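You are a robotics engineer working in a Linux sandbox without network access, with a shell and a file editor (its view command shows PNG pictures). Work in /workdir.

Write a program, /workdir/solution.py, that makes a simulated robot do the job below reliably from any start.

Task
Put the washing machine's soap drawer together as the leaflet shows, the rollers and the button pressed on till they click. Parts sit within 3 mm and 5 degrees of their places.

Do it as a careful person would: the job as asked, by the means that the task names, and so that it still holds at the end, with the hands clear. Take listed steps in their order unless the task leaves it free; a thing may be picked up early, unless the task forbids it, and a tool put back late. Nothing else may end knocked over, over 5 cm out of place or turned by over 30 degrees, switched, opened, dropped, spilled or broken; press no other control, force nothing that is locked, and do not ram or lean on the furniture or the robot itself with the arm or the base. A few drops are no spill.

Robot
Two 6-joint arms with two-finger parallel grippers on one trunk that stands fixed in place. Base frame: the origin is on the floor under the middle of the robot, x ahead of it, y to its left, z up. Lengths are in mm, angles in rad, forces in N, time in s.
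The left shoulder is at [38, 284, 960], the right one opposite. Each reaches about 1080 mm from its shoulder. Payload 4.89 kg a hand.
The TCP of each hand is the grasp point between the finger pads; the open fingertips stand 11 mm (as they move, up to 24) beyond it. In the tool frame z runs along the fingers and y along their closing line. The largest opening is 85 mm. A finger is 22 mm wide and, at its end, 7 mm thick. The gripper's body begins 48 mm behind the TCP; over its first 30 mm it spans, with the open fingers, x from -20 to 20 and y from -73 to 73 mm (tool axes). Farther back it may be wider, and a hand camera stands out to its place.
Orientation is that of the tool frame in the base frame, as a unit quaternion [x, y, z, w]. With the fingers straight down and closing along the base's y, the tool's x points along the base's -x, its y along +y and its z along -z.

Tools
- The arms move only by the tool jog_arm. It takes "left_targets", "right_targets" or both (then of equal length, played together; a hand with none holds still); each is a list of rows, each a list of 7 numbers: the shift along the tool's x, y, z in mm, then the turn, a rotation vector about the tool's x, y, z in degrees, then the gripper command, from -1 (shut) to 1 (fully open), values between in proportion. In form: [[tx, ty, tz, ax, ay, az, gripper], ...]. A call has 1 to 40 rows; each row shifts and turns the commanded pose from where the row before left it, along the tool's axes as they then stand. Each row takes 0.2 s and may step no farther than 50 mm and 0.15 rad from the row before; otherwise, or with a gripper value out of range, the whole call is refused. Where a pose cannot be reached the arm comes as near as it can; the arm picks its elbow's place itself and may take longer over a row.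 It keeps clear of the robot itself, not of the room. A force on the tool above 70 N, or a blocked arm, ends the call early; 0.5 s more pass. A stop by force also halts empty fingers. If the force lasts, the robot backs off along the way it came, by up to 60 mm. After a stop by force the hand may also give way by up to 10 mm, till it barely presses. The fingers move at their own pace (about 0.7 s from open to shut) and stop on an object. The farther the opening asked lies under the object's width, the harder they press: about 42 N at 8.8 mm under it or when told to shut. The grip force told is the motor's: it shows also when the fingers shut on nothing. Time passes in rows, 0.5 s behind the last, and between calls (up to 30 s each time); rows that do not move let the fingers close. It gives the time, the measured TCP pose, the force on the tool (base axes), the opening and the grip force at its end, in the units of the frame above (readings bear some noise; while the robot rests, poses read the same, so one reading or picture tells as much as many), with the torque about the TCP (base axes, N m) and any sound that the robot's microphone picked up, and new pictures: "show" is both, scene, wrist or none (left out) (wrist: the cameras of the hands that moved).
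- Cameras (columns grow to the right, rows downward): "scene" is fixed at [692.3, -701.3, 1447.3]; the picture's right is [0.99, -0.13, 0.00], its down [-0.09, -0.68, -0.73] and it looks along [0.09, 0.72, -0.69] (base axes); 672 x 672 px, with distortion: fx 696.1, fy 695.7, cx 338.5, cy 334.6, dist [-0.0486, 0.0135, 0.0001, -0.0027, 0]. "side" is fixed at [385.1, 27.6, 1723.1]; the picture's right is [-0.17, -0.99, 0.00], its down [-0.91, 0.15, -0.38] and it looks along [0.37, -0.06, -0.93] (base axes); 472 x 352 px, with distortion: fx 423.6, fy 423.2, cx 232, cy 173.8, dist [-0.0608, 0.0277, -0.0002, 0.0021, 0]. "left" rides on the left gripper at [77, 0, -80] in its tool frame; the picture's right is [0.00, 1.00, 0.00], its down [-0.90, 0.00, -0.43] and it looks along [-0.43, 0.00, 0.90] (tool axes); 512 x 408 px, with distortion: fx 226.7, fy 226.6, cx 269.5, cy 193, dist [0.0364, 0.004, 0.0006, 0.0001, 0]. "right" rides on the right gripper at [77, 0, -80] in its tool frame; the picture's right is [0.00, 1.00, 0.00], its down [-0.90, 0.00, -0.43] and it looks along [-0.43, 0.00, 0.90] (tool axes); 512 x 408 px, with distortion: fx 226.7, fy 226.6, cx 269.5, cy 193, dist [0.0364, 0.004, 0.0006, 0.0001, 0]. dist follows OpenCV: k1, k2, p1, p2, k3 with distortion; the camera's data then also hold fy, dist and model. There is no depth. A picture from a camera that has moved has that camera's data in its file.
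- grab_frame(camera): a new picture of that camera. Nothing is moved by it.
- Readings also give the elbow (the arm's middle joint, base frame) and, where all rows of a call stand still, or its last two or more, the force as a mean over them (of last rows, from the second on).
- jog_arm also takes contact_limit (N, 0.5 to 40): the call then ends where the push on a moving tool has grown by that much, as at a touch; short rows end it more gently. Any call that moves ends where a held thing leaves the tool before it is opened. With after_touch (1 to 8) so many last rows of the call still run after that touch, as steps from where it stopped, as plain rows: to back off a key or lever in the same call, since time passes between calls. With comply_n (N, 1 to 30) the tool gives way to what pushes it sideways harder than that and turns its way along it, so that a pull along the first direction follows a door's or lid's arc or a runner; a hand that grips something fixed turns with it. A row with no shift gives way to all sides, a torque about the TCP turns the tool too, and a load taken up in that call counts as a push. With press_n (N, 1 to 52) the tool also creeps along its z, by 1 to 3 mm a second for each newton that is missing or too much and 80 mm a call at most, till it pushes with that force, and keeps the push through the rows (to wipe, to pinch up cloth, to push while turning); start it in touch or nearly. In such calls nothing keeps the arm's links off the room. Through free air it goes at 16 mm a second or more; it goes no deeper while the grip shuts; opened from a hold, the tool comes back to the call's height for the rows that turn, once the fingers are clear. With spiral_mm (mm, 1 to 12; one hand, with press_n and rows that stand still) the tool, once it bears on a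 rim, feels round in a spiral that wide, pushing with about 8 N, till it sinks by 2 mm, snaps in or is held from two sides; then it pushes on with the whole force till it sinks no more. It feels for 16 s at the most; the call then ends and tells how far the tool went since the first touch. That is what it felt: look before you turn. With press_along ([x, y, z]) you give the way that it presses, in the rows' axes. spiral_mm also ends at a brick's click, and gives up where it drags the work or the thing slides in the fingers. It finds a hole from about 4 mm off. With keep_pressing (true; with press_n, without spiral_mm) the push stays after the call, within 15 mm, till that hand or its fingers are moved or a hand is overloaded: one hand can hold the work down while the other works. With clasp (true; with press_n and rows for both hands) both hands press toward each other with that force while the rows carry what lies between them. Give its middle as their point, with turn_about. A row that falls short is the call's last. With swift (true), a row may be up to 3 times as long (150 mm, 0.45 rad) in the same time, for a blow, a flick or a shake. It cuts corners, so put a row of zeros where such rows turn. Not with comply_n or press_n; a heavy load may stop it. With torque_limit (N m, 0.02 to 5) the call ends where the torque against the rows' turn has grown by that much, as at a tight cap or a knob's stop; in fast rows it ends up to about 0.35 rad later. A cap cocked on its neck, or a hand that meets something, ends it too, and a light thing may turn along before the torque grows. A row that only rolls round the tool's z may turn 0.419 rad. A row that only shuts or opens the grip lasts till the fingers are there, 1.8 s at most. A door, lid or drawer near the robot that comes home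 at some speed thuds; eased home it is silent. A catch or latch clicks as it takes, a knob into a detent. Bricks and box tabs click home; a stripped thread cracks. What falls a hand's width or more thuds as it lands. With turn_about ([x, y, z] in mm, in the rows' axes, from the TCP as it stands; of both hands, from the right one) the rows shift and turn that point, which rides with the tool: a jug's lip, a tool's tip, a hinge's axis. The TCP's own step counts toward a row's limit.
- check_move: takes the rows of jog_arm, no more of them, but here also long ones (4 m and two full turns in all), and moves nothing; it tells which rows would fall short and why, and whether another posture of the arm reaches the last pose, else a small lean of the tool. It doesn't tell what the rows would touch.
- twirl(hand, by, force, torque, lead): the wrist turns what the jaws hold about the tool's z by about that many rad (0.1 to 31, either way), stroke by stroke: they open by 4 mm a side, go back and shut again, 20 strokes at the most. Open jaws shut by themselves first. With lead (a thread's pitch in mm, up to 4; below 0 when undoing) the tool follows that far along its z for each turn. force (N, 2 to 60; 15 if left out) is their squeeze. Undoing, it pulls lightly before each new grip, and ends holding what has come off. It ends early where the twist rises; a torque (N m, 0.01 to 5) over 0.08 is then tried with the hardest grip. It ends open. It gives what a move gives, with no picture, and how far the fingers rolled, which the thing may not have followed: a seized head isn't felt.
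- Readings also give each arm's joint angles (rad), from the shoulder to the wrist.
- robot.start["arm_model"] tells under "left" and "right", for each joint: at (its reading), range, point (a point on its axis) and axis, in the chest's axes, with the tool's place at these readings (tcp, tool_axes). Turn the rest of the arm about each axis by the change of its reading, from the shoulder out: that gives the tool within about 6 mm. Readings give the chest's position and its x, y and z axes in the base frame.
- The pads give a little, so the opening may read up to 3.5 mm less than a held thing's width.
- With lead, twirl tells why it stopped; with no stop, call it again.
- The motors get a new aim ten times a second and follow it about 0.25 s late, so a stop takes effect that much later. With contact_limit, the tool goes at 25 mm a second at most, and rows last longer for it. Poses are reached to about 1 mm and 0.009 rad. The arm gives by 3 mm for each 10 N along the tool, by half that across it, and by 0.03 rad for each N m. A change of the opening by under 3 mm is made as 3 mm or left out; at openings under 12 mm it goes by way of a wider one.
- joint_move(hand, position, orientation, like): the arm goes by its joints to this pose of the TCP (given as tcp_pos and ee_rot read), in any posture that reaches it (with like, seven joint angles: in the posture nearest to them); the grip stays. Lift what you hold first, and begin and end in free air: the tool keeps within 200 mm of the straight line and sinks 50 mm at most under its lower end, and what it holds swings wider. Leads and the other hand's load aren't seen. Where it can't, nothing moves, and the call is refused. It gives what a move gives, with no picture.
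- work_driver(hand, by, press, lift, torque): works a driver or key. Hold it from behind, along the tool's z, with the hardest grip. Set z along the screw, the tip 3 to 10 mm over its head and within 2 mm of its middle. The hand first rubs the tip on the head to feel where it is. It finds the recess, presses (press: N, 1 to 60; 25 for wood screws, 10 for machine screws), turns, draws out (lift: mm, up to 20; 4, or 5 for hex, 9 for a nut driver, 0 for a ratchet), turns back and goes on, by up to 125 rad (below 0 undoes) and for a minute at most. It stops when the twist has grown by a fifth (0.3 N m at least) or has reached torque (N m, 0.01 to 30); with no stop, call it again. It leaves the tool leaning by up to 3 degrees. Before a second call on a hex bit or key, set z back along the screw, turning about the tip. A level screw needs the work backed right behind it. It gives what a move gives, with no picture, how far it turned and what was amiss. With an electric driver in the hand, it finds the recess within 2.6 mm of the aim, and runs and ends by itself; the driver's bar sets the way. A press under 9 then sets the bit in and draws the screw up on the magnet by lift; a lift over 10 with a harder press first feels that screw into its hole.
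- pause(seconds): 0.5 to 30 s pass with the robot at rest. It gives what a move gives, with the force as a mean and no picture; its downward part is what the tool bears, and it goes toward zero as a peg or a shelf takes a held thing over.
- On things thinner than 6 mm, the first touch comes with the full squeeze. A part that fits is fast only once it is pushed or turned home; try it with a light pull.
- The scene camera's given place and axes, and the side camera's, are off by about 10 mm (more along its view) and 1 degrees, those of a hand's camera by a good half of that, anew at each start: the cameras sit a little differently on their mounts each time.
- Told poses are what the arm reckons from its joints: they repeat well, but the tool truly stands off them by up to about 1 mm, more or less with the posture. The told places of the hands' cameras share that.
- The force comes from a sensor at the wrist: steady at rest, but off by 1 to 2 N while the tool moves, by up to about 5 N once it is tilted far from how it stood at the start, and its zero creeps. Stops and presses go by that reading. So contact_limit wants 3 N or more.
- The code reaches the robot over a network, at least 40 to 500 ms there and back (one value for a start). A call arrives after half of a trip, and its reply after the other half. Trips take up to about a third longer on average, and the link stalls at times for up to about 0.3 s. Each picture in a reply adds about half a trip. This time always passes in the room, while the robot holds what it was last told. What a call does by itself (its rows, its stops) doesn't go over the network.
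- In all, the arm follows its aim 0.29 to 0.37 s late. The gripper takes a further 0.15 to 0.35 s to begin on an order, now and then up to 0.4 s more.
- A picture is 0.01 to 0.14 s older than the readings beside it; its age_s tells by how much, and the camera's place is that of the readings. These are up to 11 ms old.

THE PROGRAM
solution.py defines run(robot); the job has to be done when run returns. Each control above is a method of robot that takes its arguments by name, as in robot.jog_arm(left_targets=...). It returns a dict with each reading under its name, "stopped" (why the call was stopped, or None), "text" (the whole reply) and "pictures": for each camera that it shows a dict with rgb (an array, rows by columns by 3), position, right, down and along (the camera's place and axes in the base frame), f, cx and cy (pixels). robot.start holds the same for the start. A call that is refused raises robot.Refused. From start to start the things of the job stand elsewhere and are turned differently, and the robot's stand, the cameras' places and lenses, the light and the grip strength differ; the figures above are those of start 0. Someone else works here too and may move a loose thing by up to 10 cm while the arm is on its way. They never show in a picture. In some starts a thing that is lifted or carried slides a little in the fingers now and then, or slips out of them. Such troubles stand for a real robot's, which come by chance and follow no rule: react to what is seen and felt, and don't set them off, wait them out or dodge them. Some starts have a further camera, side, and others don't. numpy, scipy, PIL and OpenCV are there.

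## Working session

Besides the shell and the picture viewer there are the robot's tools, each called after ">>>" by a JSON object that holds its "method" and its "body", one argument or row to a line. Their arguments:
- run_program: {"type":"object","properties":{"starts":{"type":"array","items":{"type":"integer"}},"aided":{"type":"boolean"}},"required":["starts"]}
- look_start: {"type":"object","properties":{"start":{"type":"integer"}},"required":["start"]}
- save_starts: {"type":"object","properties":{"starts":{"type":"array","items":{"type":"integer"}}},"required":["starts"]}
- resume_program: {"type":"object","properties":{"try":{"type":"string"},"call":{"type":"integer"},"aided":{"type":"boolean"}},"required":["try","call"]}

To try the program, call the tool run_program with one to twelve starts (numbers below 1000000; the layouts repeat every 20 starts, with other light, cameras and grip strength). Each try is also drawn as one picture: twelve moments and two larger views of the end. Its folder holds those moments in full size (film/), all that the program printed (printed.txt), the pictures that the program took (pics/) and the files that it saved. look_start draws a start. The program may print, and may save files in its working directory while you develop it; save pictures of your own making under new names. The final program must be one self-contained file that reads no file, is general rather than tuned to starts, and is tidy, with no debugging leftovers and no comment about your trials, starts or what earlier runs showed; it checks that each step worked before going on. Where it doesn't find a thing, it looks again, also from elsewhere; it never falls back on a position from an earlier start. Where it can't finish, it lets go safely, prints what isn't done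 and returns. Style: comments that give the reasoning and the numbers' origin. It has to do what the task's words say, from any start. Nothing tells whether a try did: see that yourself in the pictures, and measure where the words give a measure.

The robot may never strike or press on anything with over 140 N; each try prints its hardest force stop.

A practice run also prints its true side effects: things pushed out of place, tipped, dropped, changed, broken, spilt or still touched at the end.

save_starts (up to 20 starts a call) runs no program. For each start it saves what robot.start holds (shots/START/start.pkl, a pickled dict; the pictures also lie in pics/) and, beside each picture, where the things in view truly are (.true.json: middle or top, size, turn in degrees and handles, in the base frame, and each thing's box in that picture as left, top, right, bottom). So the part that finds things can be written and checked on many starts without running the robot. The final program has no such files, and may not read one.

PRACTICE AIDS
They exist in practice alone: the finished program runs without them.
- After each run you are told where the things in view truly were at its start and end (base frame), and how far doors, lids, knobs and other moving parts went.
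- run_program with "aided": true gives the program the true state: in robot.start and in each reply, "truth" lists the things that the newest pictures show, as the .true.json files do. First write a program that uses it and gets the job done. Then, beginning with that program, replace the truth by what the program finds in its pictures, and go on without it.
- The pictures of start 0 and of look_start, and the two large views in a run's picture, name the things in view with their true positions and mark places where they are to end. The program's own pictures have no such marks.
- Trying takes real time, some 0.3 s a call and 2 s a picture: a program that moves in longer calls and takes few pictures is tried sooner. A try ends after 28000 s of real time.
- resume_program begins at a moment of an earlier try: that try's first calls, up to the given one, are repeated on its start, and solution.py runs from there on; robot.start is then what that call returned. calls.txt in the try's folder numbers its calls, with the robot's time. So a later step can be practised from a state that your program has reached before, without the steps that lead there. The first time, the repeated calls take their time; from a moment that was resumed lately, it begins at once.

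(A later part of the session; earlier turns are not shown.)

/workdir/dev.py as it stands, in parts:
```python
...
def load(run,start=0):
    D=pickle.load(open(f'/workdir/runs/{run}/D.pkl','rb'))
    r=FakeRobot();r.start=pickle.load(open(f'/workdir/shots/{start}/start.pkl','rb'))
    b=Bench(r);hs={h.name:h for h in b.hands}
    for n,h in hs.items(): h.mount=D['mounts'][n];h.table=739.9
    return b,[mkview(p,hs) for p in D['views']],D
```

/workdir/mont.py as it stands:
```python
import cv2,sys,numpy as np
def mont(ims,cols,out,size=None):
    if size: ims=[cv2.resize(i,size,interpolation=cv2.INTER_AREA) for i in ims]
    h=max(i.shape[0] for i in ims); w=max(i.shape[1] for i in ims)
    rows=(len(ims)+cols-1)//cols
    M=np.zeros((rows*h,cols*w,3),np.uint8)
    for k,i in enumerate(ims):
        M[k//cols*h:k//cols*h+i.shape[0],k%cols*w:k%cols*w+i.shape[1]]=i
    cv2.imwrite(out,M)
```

>>> {"method": "run_program", "body": {
  "starts": [8005,8106,8207,8308,8409,8510,8611,8712,8813,8914,9016,9118]
}}

```text
start 8005: the program ran to its end; ended at 840 s after 361 calls; force stops 0; side effects: none; picture: runs/041_start8005/film.png
truly, at the start (base frame, mm): soap drawer shell middle [770.0, -84.0, 765.0], turned -97.0 degrees; blue softener insert middle [837.0, 112.0, 766.0], turned -87.0 degrees; white siphon tube middle [679.0, 105.0, 774.0], turned -87.0 degrees; blue softener cover middle [749.0, 108.0, 750.0], turned -87.0 degrees; pink bleach insert middle [847.0, 332.0, 762.0], turned 108.0 degrees; white siphon tube middle [675.0, 195.0, 774.0], turned -87.0 degrees; pink bleach cover middle [740.0, 303.0, 747.0], turned -34.0 degrees; blue liquid flap middle [715.0, -385.0, 772.0], turned -96.0 degrees; grey prewash comb middle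 [725.0, -285.0, 772.0], turned -96.0 degrees; white front panel middle [788.0, -342.0, 778.0], turned -96.0 degrees; black guide roller middle [666.0, -269.0, 751.0], turned -96.0 degrees; black guide roller middle [654.0, -389.0, 751.0], turned -96.0 degrees; orange release button middle [660.0, -329.0, 752.0], turned -96.0 degrees; cup tray middle [761.0, 154.0, 746.0], turned -87.0 degrees; panel tray middle [720.0, -335.0, 749.0], turned -96.0 degrees
truly, at the end (base frame, mm): soap drawer shell middle [770.0, -82.0, 765.0], turned -97.0 degrees; blue softener insert middle [721.0, -76.0, 766.0], turned -97.0 degrees; white siphon tube middle [807.0, -86.0, 780.0], turned -112.0 degrees; blue softener cover middle [720.0, -76.0, 788.0], turned -97.0 degrees; pink bleach insert middle [806.0, -87.0, 766.0], turned 83.0 degrees; white siphon tube middle [721.0, -77.0, 780.0], turned -92.0 degrees; pink bleach cover middle [806.0, -87.0, 788.0], turned -97.0 degrees; blue liquid flap middle [807.0, -35.0, 772.0], turned -97.0 degrees; grey prewash comb middle [746.0, -129.0, 772.0], turned -97.0 degrees; white front panel middle [657.0, -67.0, 774.0], turned -97.0 degrees; black guide roller middle [873.0, -1.0, 770.0], turned -11.0 degrees; black guide roller middle [851.0, -184.0, 770.0], turned 2.0 degrees; orange release button middle [859.0, -92.0, 784.0], turned -102.0 degrees; panel tray middle [720.0, -335.0, 749.0], turned -96.0 degrees
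The soap drawer is put together.

start 8106: the program ran to its end; ended at 703 s after 344 calls; force stops 0; side effects: none; picture: runs/041_start8106/film.png
truly, at the start (base frame, mm): soap drawer shell middle [767.0, 37.0, 765.0], turned -89.0 degrees; blue softener insert middle [824.0, 215.0, 766.0], turned -90.0 degrees; white siphon tube middle [666.0, 215.0, 774.0], turned -90.0 degrees; blue softener cover middle [736.0, 215.0, 750.0], turned -90.0 degrees; pink bleach insert middle [747.0, 417.0, 762.0], turned 156.0 degrees; white siphon tube middle [666.0, 305.0, 774.0], turned -90.0 degrees; pink bleach cover middle [736.0, 305.0, 750.0], turned -90.0 degrees; blue liquid flap middle [777.0, -275.0, 772.0], turned -85.0 degrees; grey prewash comb middle [768.0, -176.0, 772.0], turned -85.0 degrees; white front panel middle [841.0, -220.0, 778.0], turned -85.0 degrees; black guide roller middle [707.0, -171.0, 751.0], turned -85.0 degrees; black guide roller middle [718.0, -291.0, 751.0], turned -85.0 degrees; orange release button middle [713.0, -231.0, 752.0], turned -85.0 degrees; cup tray middle [750.0, 260.0, 746.0], turned -90.0 degrees; panel tray middle [772.0, -226.0, 749.0], turned -85.0 degrees
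truly, at the end (base frame, mm): soap drawer shell middle [769.0, 37.0, 765.0], turned -89.0 degrees; blue softener insert middle [719.0, 35.0, 766.0], turned -89.0 degrees; white siphon tube middle [720.0, 34.0, 780.0], turned -100.0 degrees; blue softener cover middle [720.0, 35.0, 788.0], turned -89.0 degrees; pink bleach insert middle [805.0, 37.0, 766.0], turned 91.0 degrees; white siphon tube middle [806.0, 37.0, 780.0], turned -100.0 degrees; pink bleach cover middle [805.0, 37.0, 788.0], turned -89.0 degrees; blue liquid flap middle [800.0, 88.0, 772.0], turned -89.0 degrees; grey prewash comb middle [752.0, -13.0, 772.0], turned -89.0 degrees; white front panel middle [655.0, 35.0, 774.0], turned -89.0 degrees; black guide roller middle [859.0, 131.0, 770.0], turned -147.0 degrees; black guide roller middle [864.0, -53.0, 770.0], turned 8.0 degrees; orange release button middle [859.0, 39.0, 784.0], turned -51.0 degrees; cup tray middle [750.0, 260.0, 746.0], turned -90.0 degrees; panel tray middle [772.0, -226.0, 749.0], turned -85.0 degrees
The soap drawer is put together.

start 8207: the program ran to its end; ended at 733 s after 345 calls; force stops 0; side effects: none; picture: runs/041_start8207/film.png
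truly, at the start (base frame, mm): soap drawer shell middle [693.0, 26.0, 765.0], turned -94.0 degrees; blue softener insert middle [824.0, 215.0, 766.0], turned -90.0 degrees; white siphon tube middle [666.0, 215.0, 774.0], turned -90.0 degrees; blue softener cover middle [736.0, 215.0, 750.0], turned -90.0 degrees; pink bleach insert middle [755.0, 409.0, 762.0], turned 138.0 degrees; white siphon tube middle [666.0, 305.0, 774.0], turned -90.0 degrees; pink bleach cover middle [716.0, 312.0, 750.0], turned -3.0 degrees; blue liquid flap middle [738.0, -285.0, 772.0], turned -92.0 degrees; grey prewash comb middle [741.0, -185.0, 772.0], turned -92.0 degrees; white front panel middle [808.0, -237.0, 778.0], turned -92.0 degrees; black guide roller middle [682.0, -173.0, 751.0], turned -92.0 degrees; black guide roller middle [678.0, -293.0, 751.0], turned -92.0 degrees; orange release button middle [680.0, -233.0, 752.0], turned -92.0 degrees; cup tray middle [750.0, 260.0, 746.0], turned -90.0 degrees; panel tray middle [740.0, -235.0, 749.0], turned -92.0 degrees
truly, at the end (base frame, mm): soap drawer shell middle [694.0, 26.0, 765.0], turned -94.0 degrees; blue softener insert middle [645.0, 29.0, 766.0], turned -94.0 degrees; white siphon tube middle [646.0, 28.0, 780.0], turned -112.0 degrees; blue softener cover middle [645.0, 29.0, 788.0], turned -94.0 degrees; pink bleach insert middle [731.0, 23.0, 766.0], turned 86.0 degrees; white siphon tube middle [731.0, 23.0, 780.0], turned -113.0 degrees; pink bleach cover middle [731.0, 23.0, 788.0], turned -94.0 degrees; blue liquid flap middle [730.0, 74.0, 772.0], turned -94.0 degrees; grey prewash comb middle [673.0, -23.0, 772.0], turned -94.0 degrees; white front panel middle [581.0, 34.0, 774.0], turned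 -94.0 degrees; black guide roller middle [793.0, 111.0, 770.0], turned -156.0 degrees; black guide roller middle [781.0, -72.0, 770.0], turned -5.0 degrees; orange release button middle [784.0, 20.0, 784.0], turned -94.0 degrees; cup tray middle [750.0, 260.0, 746.0], turned -90.0 degrees; panel tray middle [740.0, -235.0, 749.0], turned -92.0 degrees
The soap drawer is put together.

start 8308: the program ran to its end; ended at 767 s after 348 calls; force stops 0; side effects: none; picture: runs/041_start8308/film.png
truly, at the start (base frame, mm): soap drawer shell middle [789.0, 69.0, 765.0], turned -89.0 degrees; blue softener insert middle [831.0, 270.0, 766.0], turned -87.0 degrees; white siphon tube middle [673.0, 261.0, 774.0], turned -87.0 degrees; blue softener cover middle [743.0, 265.0, 750.0], turned -87.0 degrees; pink bleach insert middle [843.0, 449.0, 762.0], turned 105.0 degrees; white siphon tube middle [668.0, 351.0, 774.0], turned -87.0 degrees; pink bleach cover middle [785.0, 342.0, 750.0], turned -150.0 degrees; blue liquid flap middle [750.0, -230.0, 772.0], turned -90.0 degrees; grey prewash comb middle [750.0, -130.0, 772.0], turned -90.0 degrees; white front panel middle [819.0, -180.0, 778.0], turned -90.0 degrees; black guide roller middle [690.0, -120.0, 751.0], turned -90.0 degrees; black guide roller middle [690.0, -240.0, 751.0], turned -90.0 degrees; orange release button middle [690.0, -180.0, 752.0], turned -90.0 degrees; cup tray middle [754.0, 311.0, 746.0], turned -87.0 degrees; panel tray middle [750.0, -180.0, 749.0], turned -90.0 degrees
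truly, at the end (base frame, mm): soap drawer shell middle [791.0, 69.0, 765.0], turned -89.0 degrees; blue softener insert middle [742.0, 67.0, 766.0], turned -89.0 degrees; white siphon tube middle [742.0, 67.0, 780.0], turned -103.0 degrees; blue softener cover middle [742.0, 68.0, 788.0], turned -90.0 degrees; pink bleach insert middle [828.0, 69.0, 766.0], turned 91.0 degrees; white siphon tube middle [829.0, 69.0, 780.0], turned -111.0 degrees; pink bleach cover middle [828.0, 69.0, 788.0], turned -89.0 degrees; blue liquid flap middle [822.0, 120.0, 772.0], turned -89.0 degrees; grey prewash comb middle [774.0, 18.0, 772.0], turned -89.0 degrees; white front panel middle [677.0, 67.0, 774.0], turned -89.0 degrees; black guide roller middle [883.0, 162.0, 770.0], turned -148.0 degrees; black guide roller middle [885.0, -22.0, 770.0], turned 0.0 degrees; orange release button middle [881.0, 70.0, 784.0], turned -44.0 degrees; cup tray middle [754.0, 311.0, 746.0], turned -87.0 degrees
The soap drawer is put together.

start 8409: the program ran to its end; ended at 827 s after 373 calls; force stops 0; side effects: none; picture: runs/041_start8409/film.png
truly, at the start (base frame, mm): soap drawer shell middle [853.0, -31.0, 765.0], turned -95.0 degrees; blue softener insert middle [894.0, 166.0, 766.0], turned -97.0 degrees; white siphon tube middle [737.0, 184.0, 774.0], turned -97.0 degrees; blue softener cover middle [807.0, 176.0, 750.0], turned -97.0 degrees; pink bleach insert middle [887.0, 262.0, 766.0], turned -116.0 degrees; white siphon tube middle [748.0, 274.0, 774.0], turned -97.0 degrees; pink bleach cover middle [830.0, 348.0, 749.0], turned -78.0 degrees; blue liquid flap middle [878.0, -330.0, 772.0], turned -88.0 degrees; grey prewash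 comb middle [874.0, -230.0, 772.0], turned -88.0 degrees; white front panel middle [945.0, -277.0, 778.0], turned -88.0 degrees; black guide roller middle [814.0, -223.0, 751.0], turned -88.0 degrees; black guide roller middle [819.0, -343.0, 751.0], turned -88.0 degrees; orange release button middle [816.0, -283.0, 752.0], turned -88.0 degrees; cup tray middle [826.0, 219.0, 746.0], turned -97.0 degrees; panel tray middle [876.0, -280.0, 749.0], turned -88.0 degrees
truly, at the end (base frame, mm): soap drawer shell middle [752.0, 3.0, 765.0], turned -95.0 degrees; blue softener insert middle [703.0, 6.0, 766.0], turned -95.0 degrees; white siphon tube middle [789.0, -2.0, 780.0], turned -125.0 degrees; blue softener cover middle [703.0, 6.0, 788.0], turned -95.0 degrees; pink bleach insert middle [789.0, -1.0, 766.0], turned -95.0 degrees; white siphon tube middle [704.0, 6.0, 780.0], turned -119.0 degrees; pink bleach cover middle [789.0, -1.0, 788.0], turned -96.0 degrees; blue liquid flap middle [788.0, 50.0, 772.0], turned -95.0 degrees; grey prewash comb middle [730.0, -46.0, 772.0], turned -95.0 degrees; white front panel middle [639.0, 12.0, 774.0], turned -95.0 degrees; black guide roller middle [853.0, 86.0, 770.0], turned -143.0 degrees; black guide roller middle [837.0, -97.0, 770.0], turned -4.0 degrees; orange release button middle [842.0, -5.0, 784.0], turned -92.0 degrees
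shell: it is not where it was
The soap drawer is put together.

start 8510: the program ran to its end; ended at 776 s after 376 calls; force stops 0; side effects: none; picture: runs/041_start8510/film.png
truly, at the start (base frame, mm): soap drawer shell middle [756.0, -33.0, 765.0], turned 98.0 degrees; blue softener insert middle [874.0, 165.0, 766.0], turned -90.0 degrees; white siphon tube middle [716.0, 165.0, 774.0], turned -90.0 degrees; blue softener cover middle [786.0, 165.0, 750.0], turned -90.0 degrees; pink bleach insert middle [792.0, 371.0, 762.0], turned -143.0 degrees; white siphon tube middle [716.0, 255.0, 774.0], turned -90.0 degrees; pink bleach cover middle [824.0, 245.0, 750.0], turned -42.0 degrees; blue liquid flap middle [787.0, -331.0, 772.0], turned -91.0 degrees; grey prewash comb middle [788.0, -231.0, 772.0], turned -91.0 degrees; white front panel middle [856.0, -281.0, 778.0], turned -91.0 degrees; black guide roller middle [728.0, -220.0, 751.0], turned -91.0 degrees; black guide roller middle [727.0, -340.0, 751.0], turned -91.0 degrees; orange release button middle [727.0, -280.0, 752.0], turned -91.0 degrees; panel tray middle [787.0, -281.0, 749.0], turned -91.0 degrees; cup tray middle [800.0, 210.0, 746.0], turned -90.0 degrees
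truly, at the end (base frame, mm): soap drawer shell middle [757.0, -33.0, 765.0], turned 98.0 degrees; blue softener insert middle [808.0, -26.0, 766.0], turned -82.0 degrees; white siphon tube middle [723.0, -38.0, 780.0], turned -88.0 degrees; blue softener cover middle [808.0, -26.0, 788.0], turned -82.0 degrees; pink bleach insert middle [723.0, -38.0, 766.0], turned 98.0 degrees; white siphon tube middle [808.0, -26.0, 780.0], turned -117.0 degrees; pink bleach cover middle [722.0, -39.0, 788.0], turned -82.0 degrees; blue liquid flap middle [733.0, -87.0, 772.0], turned -81.0 degrees; grey prewash comb middle [768.0, 20.0, 772.0], turned -82.0 degrees; white front panel middle [870.0, -17.0, 774.0], turned 98.0 degrees; black guide roller middle [652.0, 45.0, 770.0], turned 6.0 degrees; black guide roller middle [678.0, -137.0, 770.0], turned -173.0 degrees; orange release button middle [668.0, -45.0, 784.0], turned -84.0 degrees; panel tray middle [787.0, -281.0, 749.0], turned -91.0 degrees
The soap drawer is put together.

start 8611: the program ran to its end; ended at 740 s after 354 calls; force stops 0; side effects: none; picture: runs/041_start8611/film.png
truly, at the start (base frame, mm): soap drawer shell middle [732.0, -16.0, 765.0], turned -91.0 degrees; blue softener insert middle [824.0, 165.0, 766.0], turned -90.0 degrees; white siphon tube middle [666.0, 165.0, 774.0], turned -90.0 degrees; blue softener cover middle [736.0, 165.0, 750.0], turned -90.0 degrees; pink bleach insert middle [729.0, 241.0, 766.0], turned -17.0 degrees; white siphon tube middle [666.0, 255.0, 774.0], turned -90.0 degrees; pink bleach cover middle [797.0, 381.0, 747.0], turned -40.0 degrees; blue liquid flap middle [720.0, -330.0, 772.0], turned -82.0 degrees; grey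 prewash comb middle [707.0, -231.0, 772.0], turned -82.0 degrees; white front panel middle [782.0, -272.0, 778.0], turned -82.0 degrees; black guide roller middle [646.0, -229.0, 751.0], turned -82.0 degrees; black guide roller middle [662.0, -348.0, 751.0], turned -82.0 degrees; orange release button middle [654.0, -289.0, 752.0], turned -82.0 degrees; cup tray middle [750.0, 210.0, 746.0], turned -90.0 degrees; panel tray middle [714.0, -281.0, 749.0], turned -82.0 degrees
truly, at the end (base frame, mm): soap drawer shell middle [731.0, -14.0, 765.0], turned -90.0 degrees; blue softener insert middle [681.0, -14.0, 766.0], turned -90.0 degrees; white siphon tube middle [767.0, -14.0, 780.0], turned -122.0 degrees; blue softener cover middle [681.0, -14.0, 788.0], turned -91.0 degrees; pink bleach insert middle [767.0, -15.0, 766.0], turned -91.0 degrees; white siphon tube middle [682.0, -14.0, 780.0], turned -119.0 degrees; pink bleach cover middle [767.0, -15.0, 788.0], turned -90.0 degrees; blue liquid flap middle [763.0, 37.0, 772.0], turned -91.0 degrees; grey prewash comb middle [712.0, -65.0, 772.0], turned -90.0 degrees; white front panel middle [616.0, -14.0, 774.0], turned -90.0 degrees; black guide roller middle [824.0, 77.0, 770.0], turned -131.0 degrees; black guide roller middle [823.0, -107.0, 770.0], turned 9.0 degrees; orange release button middle [821.0, -15.0, 784.0], turned -82.0 degrees; panel tray middle [714.0, -281.0, 749.0], turned -82.0 degrees; cup tray middle [750.0, 210.0, 746.0], turned -90.0 degrees
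pink insert: it is not where it was
The soap drawer is put together.

start 8712: the program ran to its end; ended at 824 s after 342 calls; force stops 0; side effects: none; picture: runs/041_start8712/film.png
truly, at the start (base frame, mm): soap drawer shell middle [729.0, 17.0, 765.0], turned -91.0 degrees; blue softener insert middle [814.0, 219.0, 766.0], turned -86.0 degrees; white siphon tube middle [656.0, 208.0, 774.0], turned -86.0 degrees; blue softener cover middle [726.0, 213.0, 750.0], turned -86.0 degrees; pink bleach insert middle [807.0, 309.0, 766.0], turned -86.0 degrees; white siphon tube middle [650.0, 298.0, 774.0], turned -86.0 degrees; pink bleach cover middle [731.0, 322.0, 750.0], turned -4.0 degrees; blue liquid flap middle [759.0, -283.0, 772.0], turned -82.0 degrees; grey prewash comb middle [746.0, -184.0, 772.0], turned -82.0 degrees; white front panel middle [821.0, -225.0, 778.0], turned -82.0 degrees; black guide roller middle [685.0, -182.0, 751.0], turned -82.0 degrees; black guide roller middle [701.0, -301.0, 751.0], turned -82.0 degrees; orange release button middle [693.0, -242.0, 752.0], turned -82.0 degrees; cup tray middle [737.0, 259.0, 746.0], turned -86.0 degrees; panel tray middle [753.0, -234.0, 749.0], turned -82.0 degrees
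truly, at the end (base frame, mm): soap drawer shell middle [731.0, 18.0, 765.0], turned -90.0 degrees; blue softener insert middle [681.0, 17.0, 766.0], turned -90.0 degrees; white siphon tube middle [682.0, 17.0, 780.0], turned -88.0 degrees; blue softener cover middle [681.0, 18.0, 788.0], turned -91.0 degrees; pink bleach insert middle [767.0, 18.0, 766.0], turned -90.0 degrees; white siphon tube middle [768.0, 17.0, 780.0], turned -100.0 degrees; pink bleach cover middle [768.0, 17.0, 788.0], turned -91.0 degrees; blue liquid flap middle [763.0, 69.0, 772.0], turned -90.0 degrees; grey prewash comb middle [713.0, -32.0, 772.0], turned -90.0 degrees; white front panel middle [617.0, 19.0, 774.0], turned -90.0 degrees; black guide roller middle [824.0, 110.0, 770.0], turned -143.0 degrees; black guide roller middle [823.0, -74.0, 770.0], turned 7.0 degrees; orange release button middle [821.0, 18.0, 784.0], turned -84.0 degrees; cup tray middle [737.0, 259.0, 746.0], turned -86.0 degrees; panel tray middle [753.0, -234.0, 749.0], turned -82.0 degrees
The soap drawer is put together.

start 8813: the program ran to its end; ended at 744 s after 329 calls; force stops 0; side effects: none; picture: runs/041_start8813/film.png
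truly, at the start (base frame, mm): soap drawer shell middle [760.0, -41.0, 765.0], turned -92.0 degrees; blue softener insert middle [794.0, 145.0, 766.0], turned -102.0 degrees; white siphon tube middle [640.0, 179.0, 774.0], turned -102.0 degrees; blue softener cover middle [708.0, 164.0, 750.0], turned -102.0 degrees; pink bleach insert middle [822.0, 371.0, 762.0], turned -17.0 degrees; white siphon tube middle [659.0, 267.0, 774.0], turned -102.0 degrees; pink bleach cover middle [710.0, 356.0, 747.0], turned 94.0 degrees; blue liquid flap middle [783.0, -330.0, 772.0], turned -88.0 degrees; grey prewash comb middle [779.0, -230.0, 772.0], turned -88.0 degrees; white front panel middle [850.0, -277.0, 778.0], turned -88.0 degrees; black guide roller middle [719.0, -223.0, 751.0], turned -88.0 degrees; black guide roller middle [724.0, -343.0, 751.0], turned -88.0 degrees; orange release button middle [721.0, -283.0, 752.0], turned -88.0 degrees; panel tray middle [781.0, -280.0, 749.0], turned -88.0 degrees; cup tray middle [731.0, 205.0, 746.0], turned -102.0 degrees
truly, at the end (base frame, mm): soap drawer shell middle [762.0, -41.0, 765.0], turned -92.0 degrees; blue softener insert middle [713.0, -40.0, 766.0], turned -92.0 degrees; white siphon tube middle [799.0, -42.0, 780.0], turned -135.0 degrees; blue softener cover middle [713.0, -40.0, 789.0], turned -92.0 degrees; pink bleach insert middle [799.0, -42.0, 766.0], turned -92.0 degrees; white siphon tube middle [713.0, -40.0, 780.0], turned -138.0 degrees; pink bleach cover middle [799.0, -42.0, 788.0], turned 87.0 degrees; blue liquid flap middle [796.0, 9.0, 772.0], turned -92.0 degrees; grey prewash comb middle [742.0, -90.0, 772.0], turned -92.0 degrees; white front panel middle [649.0, -36.0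, 774.0], turned -92.0 degrees; black guide roller middle [858.0, 48.0, 770.0], turned -135.0 degrees; black guide roller middle [852.0, -136.0, 770.0], turned 2.0 degrees; orange release button middle [852.0, -44.0, 784.0], turned -88.0 degrees; panel tray middle [781.0, -280.0, 749.0], turned -88.0 degrees; cup tray middle [731.0, 205.0, 746.0], turned -102.0 degrees
The soap drawer is put together.

start 8914: the program ran to its end; ended at 831 s after 342 calls; force stops 0; side effects: none; picture: runs/041_start8914/film.png
truly, at the start (base frame, mm): soap drawer shell middle [799.0, 72.0, 765.0], turned -83.0 degrees; blue softener insert middle [874.0, 265.0, 766.0], turned -90.0 degrees; white siphon tube middle [716.0, 265.0, 774.0], turned -90.0 degrees; blue softener cover middle [786.0, 265.0, 750.0], turned -90.0 degrees; pink bleach insert middle [874.0, 355.0, 766.0], turned -90.0 degrees; white siphon tube middle [716.0, 355.0, 774.0], turned -90.0 degrees; pink bleach cover middle [774.0, 478.0, 747.0], turned -159.0 degrees; blue liquid flap middle [766.0, -229.0, 772.0], turned -94.0 degrees; grey prewash comb middle [773.0, -130.0, 772.0], turned -94.0 degrees; white front panel middle [838.0, -184.0, 778.0], turned -94.0 degrees; black guide roller middle [714.0, -116.0, 751.0], turned -94.0 degrees; black guide roller middle [706.0, -235.0, 751.0], turned -94.0 degrees; orange release button middle [710.0, -175.0, 752.0], turned -94.0 degrees; panel tray middle [770.0, -180.0, 749.0], turned -94.0 degrees; cup tray middle [800.0, 310.0, 746.0], turned -90.0 degrees
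truly, at the end (base frame, mm): soap drawer shell middle [759.0, 74.0, 765.0], turned -83.0 degrees; blue softener insert middle [710.0, 68.0, 766.0], turned -83.0 degrees; white siphon tube middle [711.0, 67.0, 780.0], turned -116.0 degrees; blue softener cover middle [711.0, 67.0, 788.0], turned -83.0 degrees; pink bleach insert middle [796.0, 77.0, 766.0], turned -83.0 degrees; white siphon tube middle [796.0, 77.0, 780.0], turned -111.0 degrees; pink bleach cover middle [796.0, 77.0, 788.0], turned 97.0 degrees; blue liquid flap middle [785.0, 128.0, 772.0], turned -83.0 degrees; grey prewash comb middle [748.0, 22.0, 772.0], turned -83.0 degrees; white front panel middle [646.0, 60.0, 774.0], turned -83.0 degrees; black guide roller middle [841.0, 176.0, 770.0], turned -141.0 degrees; black guide roller middle [862.0, -7.0, 770.0], turned 1.0 degrees; orange release button middle [849.0, 84.0, 784.0], turned -55.0 degrees; cup tray middle [800.0, 310.0, 746.0], turned -90.0 degrees
truly, parts that move: teal welcome box inner wall turns from 90 (shut) to 0 (open) degrees: -0 at the start, -0 to -0 on the way, -0 at the end
The soap drawer is put together.

start 9016: the program ran to its end; ended at 763 s after 346 calls; force stops 0; side effects: none; picture: runs/041_start9016/film.png
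truly, at the start (base frame, mm): soap drawer shell middle [794.0, 122.0, 765.0], turned -92.0 degrees; blue softener insert middle [824.0, 315.0, 766.0], turned -90.0 degrees; white siphon tube middle [666.0, 315.0, 774.0], turned -90.0 degrees; blue softener cover middle [736.0, 315.0, 750.0], turned -90.0 degrees; pink bleach insert middle [788.0, 395.0, 766.0], turned 119.0 degrees; white siphon tube middle [666.0, 405.0, 774.0], turned -90.0 degrees; pink bleach cover middle [698.0, 515.0, 747.0], turned -12.0 degrees; blue liquid flap middle [746.0, -180.0, 772.0], turned -84.0 degrees; grey prewash comb middle [735.0, -81.0, 772.0], turned -84.0 degrees; white front panel middle [809.0, -123.0, 778.0], turned -84.0 degrees; black guide roller middle [675.0, -77.0, 751.0], turned -84.0 degrees; black guide roller middle [687.0, -196.0, 751.0], turned -84.0 degrees; orange release button middle [681.0, -137.0, 752.0], turned -84.0 degrees; panel tray middle [740.0, -131.0, 749.0], turned -84.0 degrees; cup tray middle [750.0, 360.0, 746.0], turned -90.0 degrees
truly, at the end (base frame, mm): soap drawer shell middle [758.0, 123.0, 765.0], turned -92.0 degrees; blue softener insert middle [709.0, 124.0, 766.0], turned -92.0 degrees; white siphon tube middle [795.0, 122.0, 780.0], turned -111.0 degrees; blue softener cover middle [709.0, 124.0, 788.0], turned -92.0 degrees; pink bleach insert middle [795.0, 122.0, 766.0], turned 88.0 degrees; white siphon tube middle [709.0, 125.0, 780.0], turned -124.0 degrees; pink bleach cover middle [795.0, 122.0, 788.0], turned -92.0 degrees; blue liquid flap middle [792.0, 173.0, 772.0], turned -92.0 degrees; grey prewash comb middle [738.0, 73.0, 772.0], turned -92.0 degrees; white front panel middle [644.0, 127.0, 774.0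], turned -92.0 degrees; black guide roller middle [854.0, 213.0, 770.0], turned -144.0 degrees; black guide roller middle [848.0, 29.0, 770.0], turned -146.0 degrees; orange release button middle [848.0, 121.0, 784.0], turned -55.0 degrees; cup tray middle [750.0, 360.0, 746.0], turned -90.0 degrees
The soap drawer is put together.

start 9118: the program ran to its end; ended at 916 s after 353 calls; force stops 0; side effects: none; picture: runs/041_start9118/film.png
truly, at the start (base frame, mm): soap drawer shell middle [838.0, -26.0, 765.0], turned -96.0 degrees; blue softener insert middle [924.0, 165.0, 766.0], turned -90.0 degrees; white siphon tube middle [766.0, 165.0, 774.0], turned -90.0 degrees; blue softener cover middle [836.0, 165.0, 750.0], turned -90.0 degrees; pink bleach insert middle [867.0, 255.0, 766.0], turned -118.0 degrees; white siphon tube middle [766.0, 255.0, 774.0], turned -90.0 degrees; pink bleach cover middle [861.0, 382.0, 747.0], turned 109.0 degrees; blue liquid flap middle [825.0, -327.0, 772.0], turned -88.0 degrees; grey prewash comb middle [821.0, -227.0, 772.0], turned -88.0 degrees; white front panel middle [891.0, -274.0, 778.0], turned -88.0 degrees; black guide roller middle [760.0, -220.0, 751.0], turned -88.0 degrees; black guide roller middle [765.0, -340.0, 751.0], turned -88.0 degrees; orange release button middle [763.0, -280.0, 752.0], turned -88.0 degrees; cup tray middle [850.0, 210.0, 746.0], turned -90.0 degrees
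truly, at the end (base frame, mm): soap drawer shell middle [795.0, -25.0, 765.0], turned -96.0 degrees; blue softener insert middle [746.0, -21.0, 766.0], turned -96.0 degrees; white siphon tube middle [832.0, -30.0, 780.0], turned -99.0 degrees; blue softener cover middle [747.0, -21.0, 788.0], turned -96.0 degrees; pink bleach insert middle [832.0, -30.0, 766.0], turned -96.0 degrees; white siphon tube middle [747.0, -21.0, 780.0], turned -110.0 degrees; pink bleach cover middle [832.0, -30.0, 788.0], turned 84.0 degrees; blue liquid flap middle [833.0, 22.0, 772.0], turned -96.0 degrees; grey prewash comb middle [772.0, -73.0, 772.0], turned -96.0 degrees; white front panel middle [682.0, -13.0, 774.0], turned -96.0 degrees; black guide roller middle [897.0, 57.0, 770.0], turned -140.0 degrees; black guide roller middle [878.0, -126.0, 770.0], turned -1.0 degrees; orange release button middle [885.0, -35.0, 784.0], turned -74.0 degrees; panel tray middle [823.0, -277.0, 749.0], turned -88.0 degrees
The soap drawer is put together.
```

```bash
cd /workdir && cmp solution.py sol_041.py && python3 - <<'E'
import numpy as np
# shell, blue insert, tube, blue cover, pink insert, tube, pink cover, flap, comb, panel, roller, roller, button: x y z yaw
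R={8005:"770 -82 765 -97;721 -76 766 -97;807 -86 780 0;720 -76 788 -97;806 -87 766 83;721 -77 780 0;806 -87 788 -97;807 -35 772 -97;746 -129 772 -97;657 -67 774 -97;873 -1 770 0;851 -184 770 0;859 -92 784 0",
8106:"769 37 765 -89;719 35 766 -89;720 34 780 0;720 35 788 -89;805 37 766 91;806 37 780 0;805 37 788 -89;800 88 772 -89;752 -13 772 -89;655 35 774 -89;859 131 770 0;864 -53 770 0;859 39 784 0",
8207:"694 26 765 -94;645 29 766 -94;646 28 780 0;645 29 788 -94;731 23 766 86;731 23 780 0;731 23 788 -94;730 74 772 -94;673 -23 772 -94;581 34 774 -94;793 111 770 0;781 -72 770 0;784 20 784 0",
8308:"791 69 765 -89;742 67 766 -89;742 67 780 0;742 68 788 -90;828 69 766 91;829 69 780 0;828 69 788 -89;822 120 772 -89;774 18 772 -89;677 67 774 -89;883 162 770 0;885 -22 770 0;881 70 784 0",
8409:"752 3 765 -95;703 6 766 -95;789 -2 780 0;703 6 788 -95;789 -1 766 -95;704 6 780 0;789 -1 788 -96;788 50 772 -95;730 -46 772 -95;639 12 774 -95;853 86 770 0;837 -97 770 0;842 -5 784 0",
8510:"757 -33 765 98;808 -26 766 -82;723 -38 780 0;808 -26 788 -82;723 -38 766 98;808 -26 780 0;722 -39 788 -82;733 -87 772 -81;768 20 772 -82;870 -17 774 98;652 45 770 0;678 -137 770 0;668 -45 784 0",
8611:"731 -14 765 -90;681 -14 766 -90;767 -14 780 0;681 -14 788 -91;767 -15 766 -91;682 -14 780 0;767 -15 788 -90;763 37 772 -91;712 -65 772 -90;616 -14 774 -90;824 77 770 0;823 -107 770 0;821 -15 784 0",
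8712:"731 18 765 -90;681 17 766 -90;682 17 780 0;681 18 788 -91;767 18 766 -90;768 17 780 0;768 17 788 -91;763 69 772 -90;713 -32 772 -90;617 19 774 -90;824 110 770 0;823 -74 770 0;821 18 784 0",
8813:"762 -41 765 -92;713 -40 766 -92;799 -42 780 0;713 -40 789 -92;799 -42 766 -92;713 -40 780 0;799 -42 788 87;796 9 772 -92;742 -90 772 -92;649 -36 774 -92;858 48 770 0;852 -136 770 0;852 -44 784 0",
8914:"759 74 765 -83;710 68 766 -83;711 67 780 0;711 67 788 -83;796 77 766 -83;796 77 780 0;796 77 788 97;785 128 772 -83;748 22 772 -83;646 60 774 -83;841 176 770 0;862 -7 770 0;849 84 784 0",
9016:"758 123 765 -92;709 124 766 -92;795 122 780 0;709 124 788 -92;795 122 766 88;709 125 780 0;795 122 788 -92;792 173 772 -92;738 73 772 -92;644 127 774 -92;854 213 770 0;848 29 770 0;848 121 784 0",
9118:"795 -25 765 -96;746 -21 766 -96;832 -30 780 0;747 -21 788 -96;832 -30 766 -96;747 -21 780 0;832 -30 788 84;833 22 772 -96;772 -73 772 -96;682 -13 774 -96;897 57 770 0;878 -126 770 0;885 -35 784 0"}
tube=[(-50,0,15),(36,0,15)];rol=[(93,92,5),(93,-92,5)]
seats=[([(-50,0,1)],180),(tube,0),([(-50,0,23.5)],180),([(36,0,1)],180),(tube,0),([(36,0,23.5)],180),([(32,50.4,7)],180),([(-18,-50.4,7)],180),([(-114,0,9)],360),(rol,0),(rol,0),([(90,0,19)],0)]
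for k,t in R.items():
    A=np.array([[float(v) for v in r.split()] for r in t.split(';')]);a=np.radians(A[0,3]+90);M=np.array([[np.cos(a),np.sin(a),0],[-np.sin(a),np.cos(a),0],[0,0,1]])
    d=[min(np.linalg.norm(M@(p[:3]-A[0,:3])-s) for s in S) for p,(S,f) in zip(A[1:],seats)]
    y=[abs((p[3]-A[0,3]+f/2)%f-f/2) for p,(S,f) in zip(A[1:],seats) if f]
    print(k,'worst %.1f mm, %.0f deg'%(max(d),max(y)))
E
cat runs/041_*/printed.txt | sort | uniq -c
```

```text
8005 worst 1.3 mm, 0 deg
8106 worst 2.3 mm, 0 deg
8207 worst 2.4 mm, 0 deg
8308 worst 2.1 mm, 1 deg
8409 worst 2.3 mm, 1 deg
8510 worst 1.6 mm, 1 deg
8611 worst 1.4 mm, 1 deg
8712 worst 1.5 mm, 1 deg
8813 worst 1.4 mm, 1 deg
8914 worst 1.9 mm, 0 deg
9016 worst 1.3 mm, 0 deg
9118 worst 2.2 mm, 0 deg
     12 The soap drawer is put together.
      1 pink insert: it is not where it was
      1 shell: it is not where it was
```

View /workdir/runs/041_start8409/film.png

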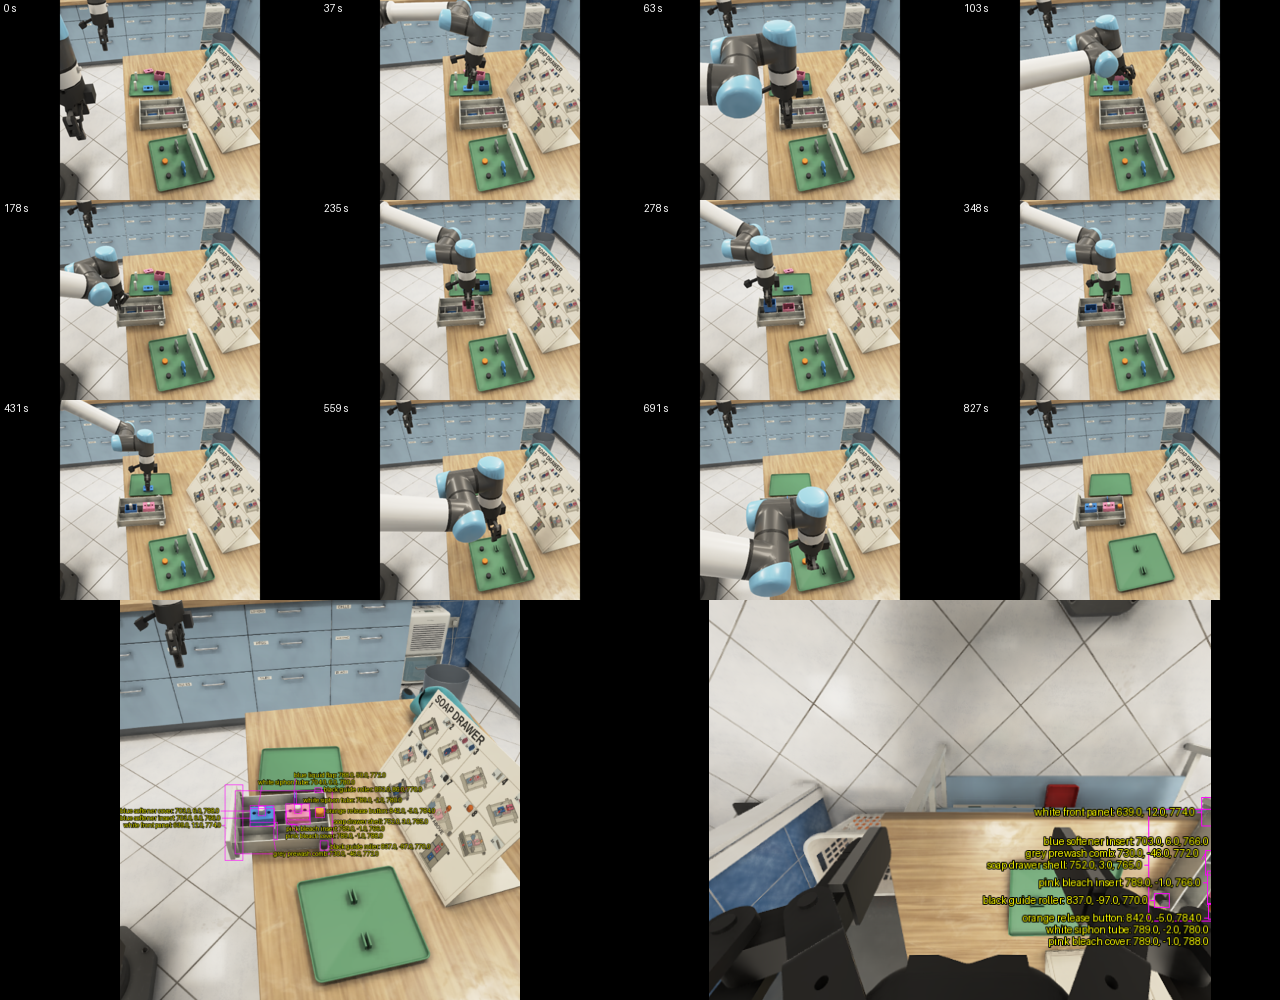

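```bash
cd /workdir && python3 - <<'E'
import cv2,json,pickle,numpy as np
from mont import mont
ims=[]
for i in range(20):
    p=pickle.load(open(f'shots/{i}/start.pkl','rb'))['pictures']['scene'];T={}
    import glob
    for f in glob.glob(f'shots/{i}/pics/*.true.json'):
        d=json.load(open(f))
        for t in (d if isinstance(d,list) else d.get('things',d)): T[t['name']]=t
    xs,ys=np.arange(480,1000,2.),np.arange(-420,500,2.)
    G=np.stack(np.broadcast_arrays(xs[::-1,None],ys[None,::-1],740.),-1)-p['position']
    L=G@np.c_[p['right'],p['down'],p['along']];x,y=L[...,0]/L[...,2],L[...,1]/L[...,2];r=x*x+y*y;s=1+p['dist'][0]*r+p['dist'][1]*r*r
    im=cv2.remap(p['rgb'][:,:,::-1].copy(),(x*s*p['f']+p['cx']).astype('f4'),(y*s*p['fy']+p['cy']).astype('f4'),1)
    def near(t):
        a=np.radians(t['yaw']);return t['centre'][0]-abs(np.cos(a))*t['size'][0]/2-abs(np.sin(a))*t['size'][1]/2
    tr=min(near(T[n]) for n in('cup tray','panel tray') if n in T)
    row=int((998-(tr-30))/2);cv2.line(im,(0,row),(459,row),(0,0,255),1);cv2.putText(im,str(i),(5,20),0,.7,(255,0,0),2)
    print(i,'trays %.0f shell %.0f'%(tr,near(T['soap drawer shell'])),T['soap drawer shell']['centre'][:2],T['soap drawer shell']['yaw'])
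    ims.append(im)
mont(ims,4,'v/a.png')
E
```

```text
0 trays 616 shell 696 [810.0, -39.0] -89.0
1 trays 630 shell 591 [695.0, 21.0] -179.0
2 trays 611 shell 637 [751.0, -30.0] -89.0
3 trays 630 shell 682 [797.0, 29.0] -88.0
4 trays 680 shell 621 [749.0, 64.0] 80.0
5 trays 598 shell 646 [770.0, -84.0] -97.0
6 trays 630 shell 653 [767.0, 37.0] -89.0
7 trays 626 shell 574 [693.0, 26.0] -94.0
8 trays 629 shell 675 [789.0, 69.0] -89.0
9 trays 762 shell 733 [853.0, -31.0] -95.0
10 trays 675 shell 631 [756.0, -33.0] 98.0
11 trays 589 shell 618 [732.0, -16.0] -91.0
12 trays 610 shell 615 [729.0, 17.0] -91.0
13 trays 594 shell 645 [760.0, -42.0] -92.0
14 trays 653 shell 675 [799.0, 72.0] -83.0
15 trays 629 shell 694 [806.0, 119.0] -90.0
16 trays 620 shell 679 [794.0, 123.0] -92.0
17 trays 620 shell 631 [753.0, 28.0] -84.0
18 trays 709 shell 716 [838.0, -26.0] -96.0
19 trays 643 shell 728 [843.0, -38.0] -88.0
```

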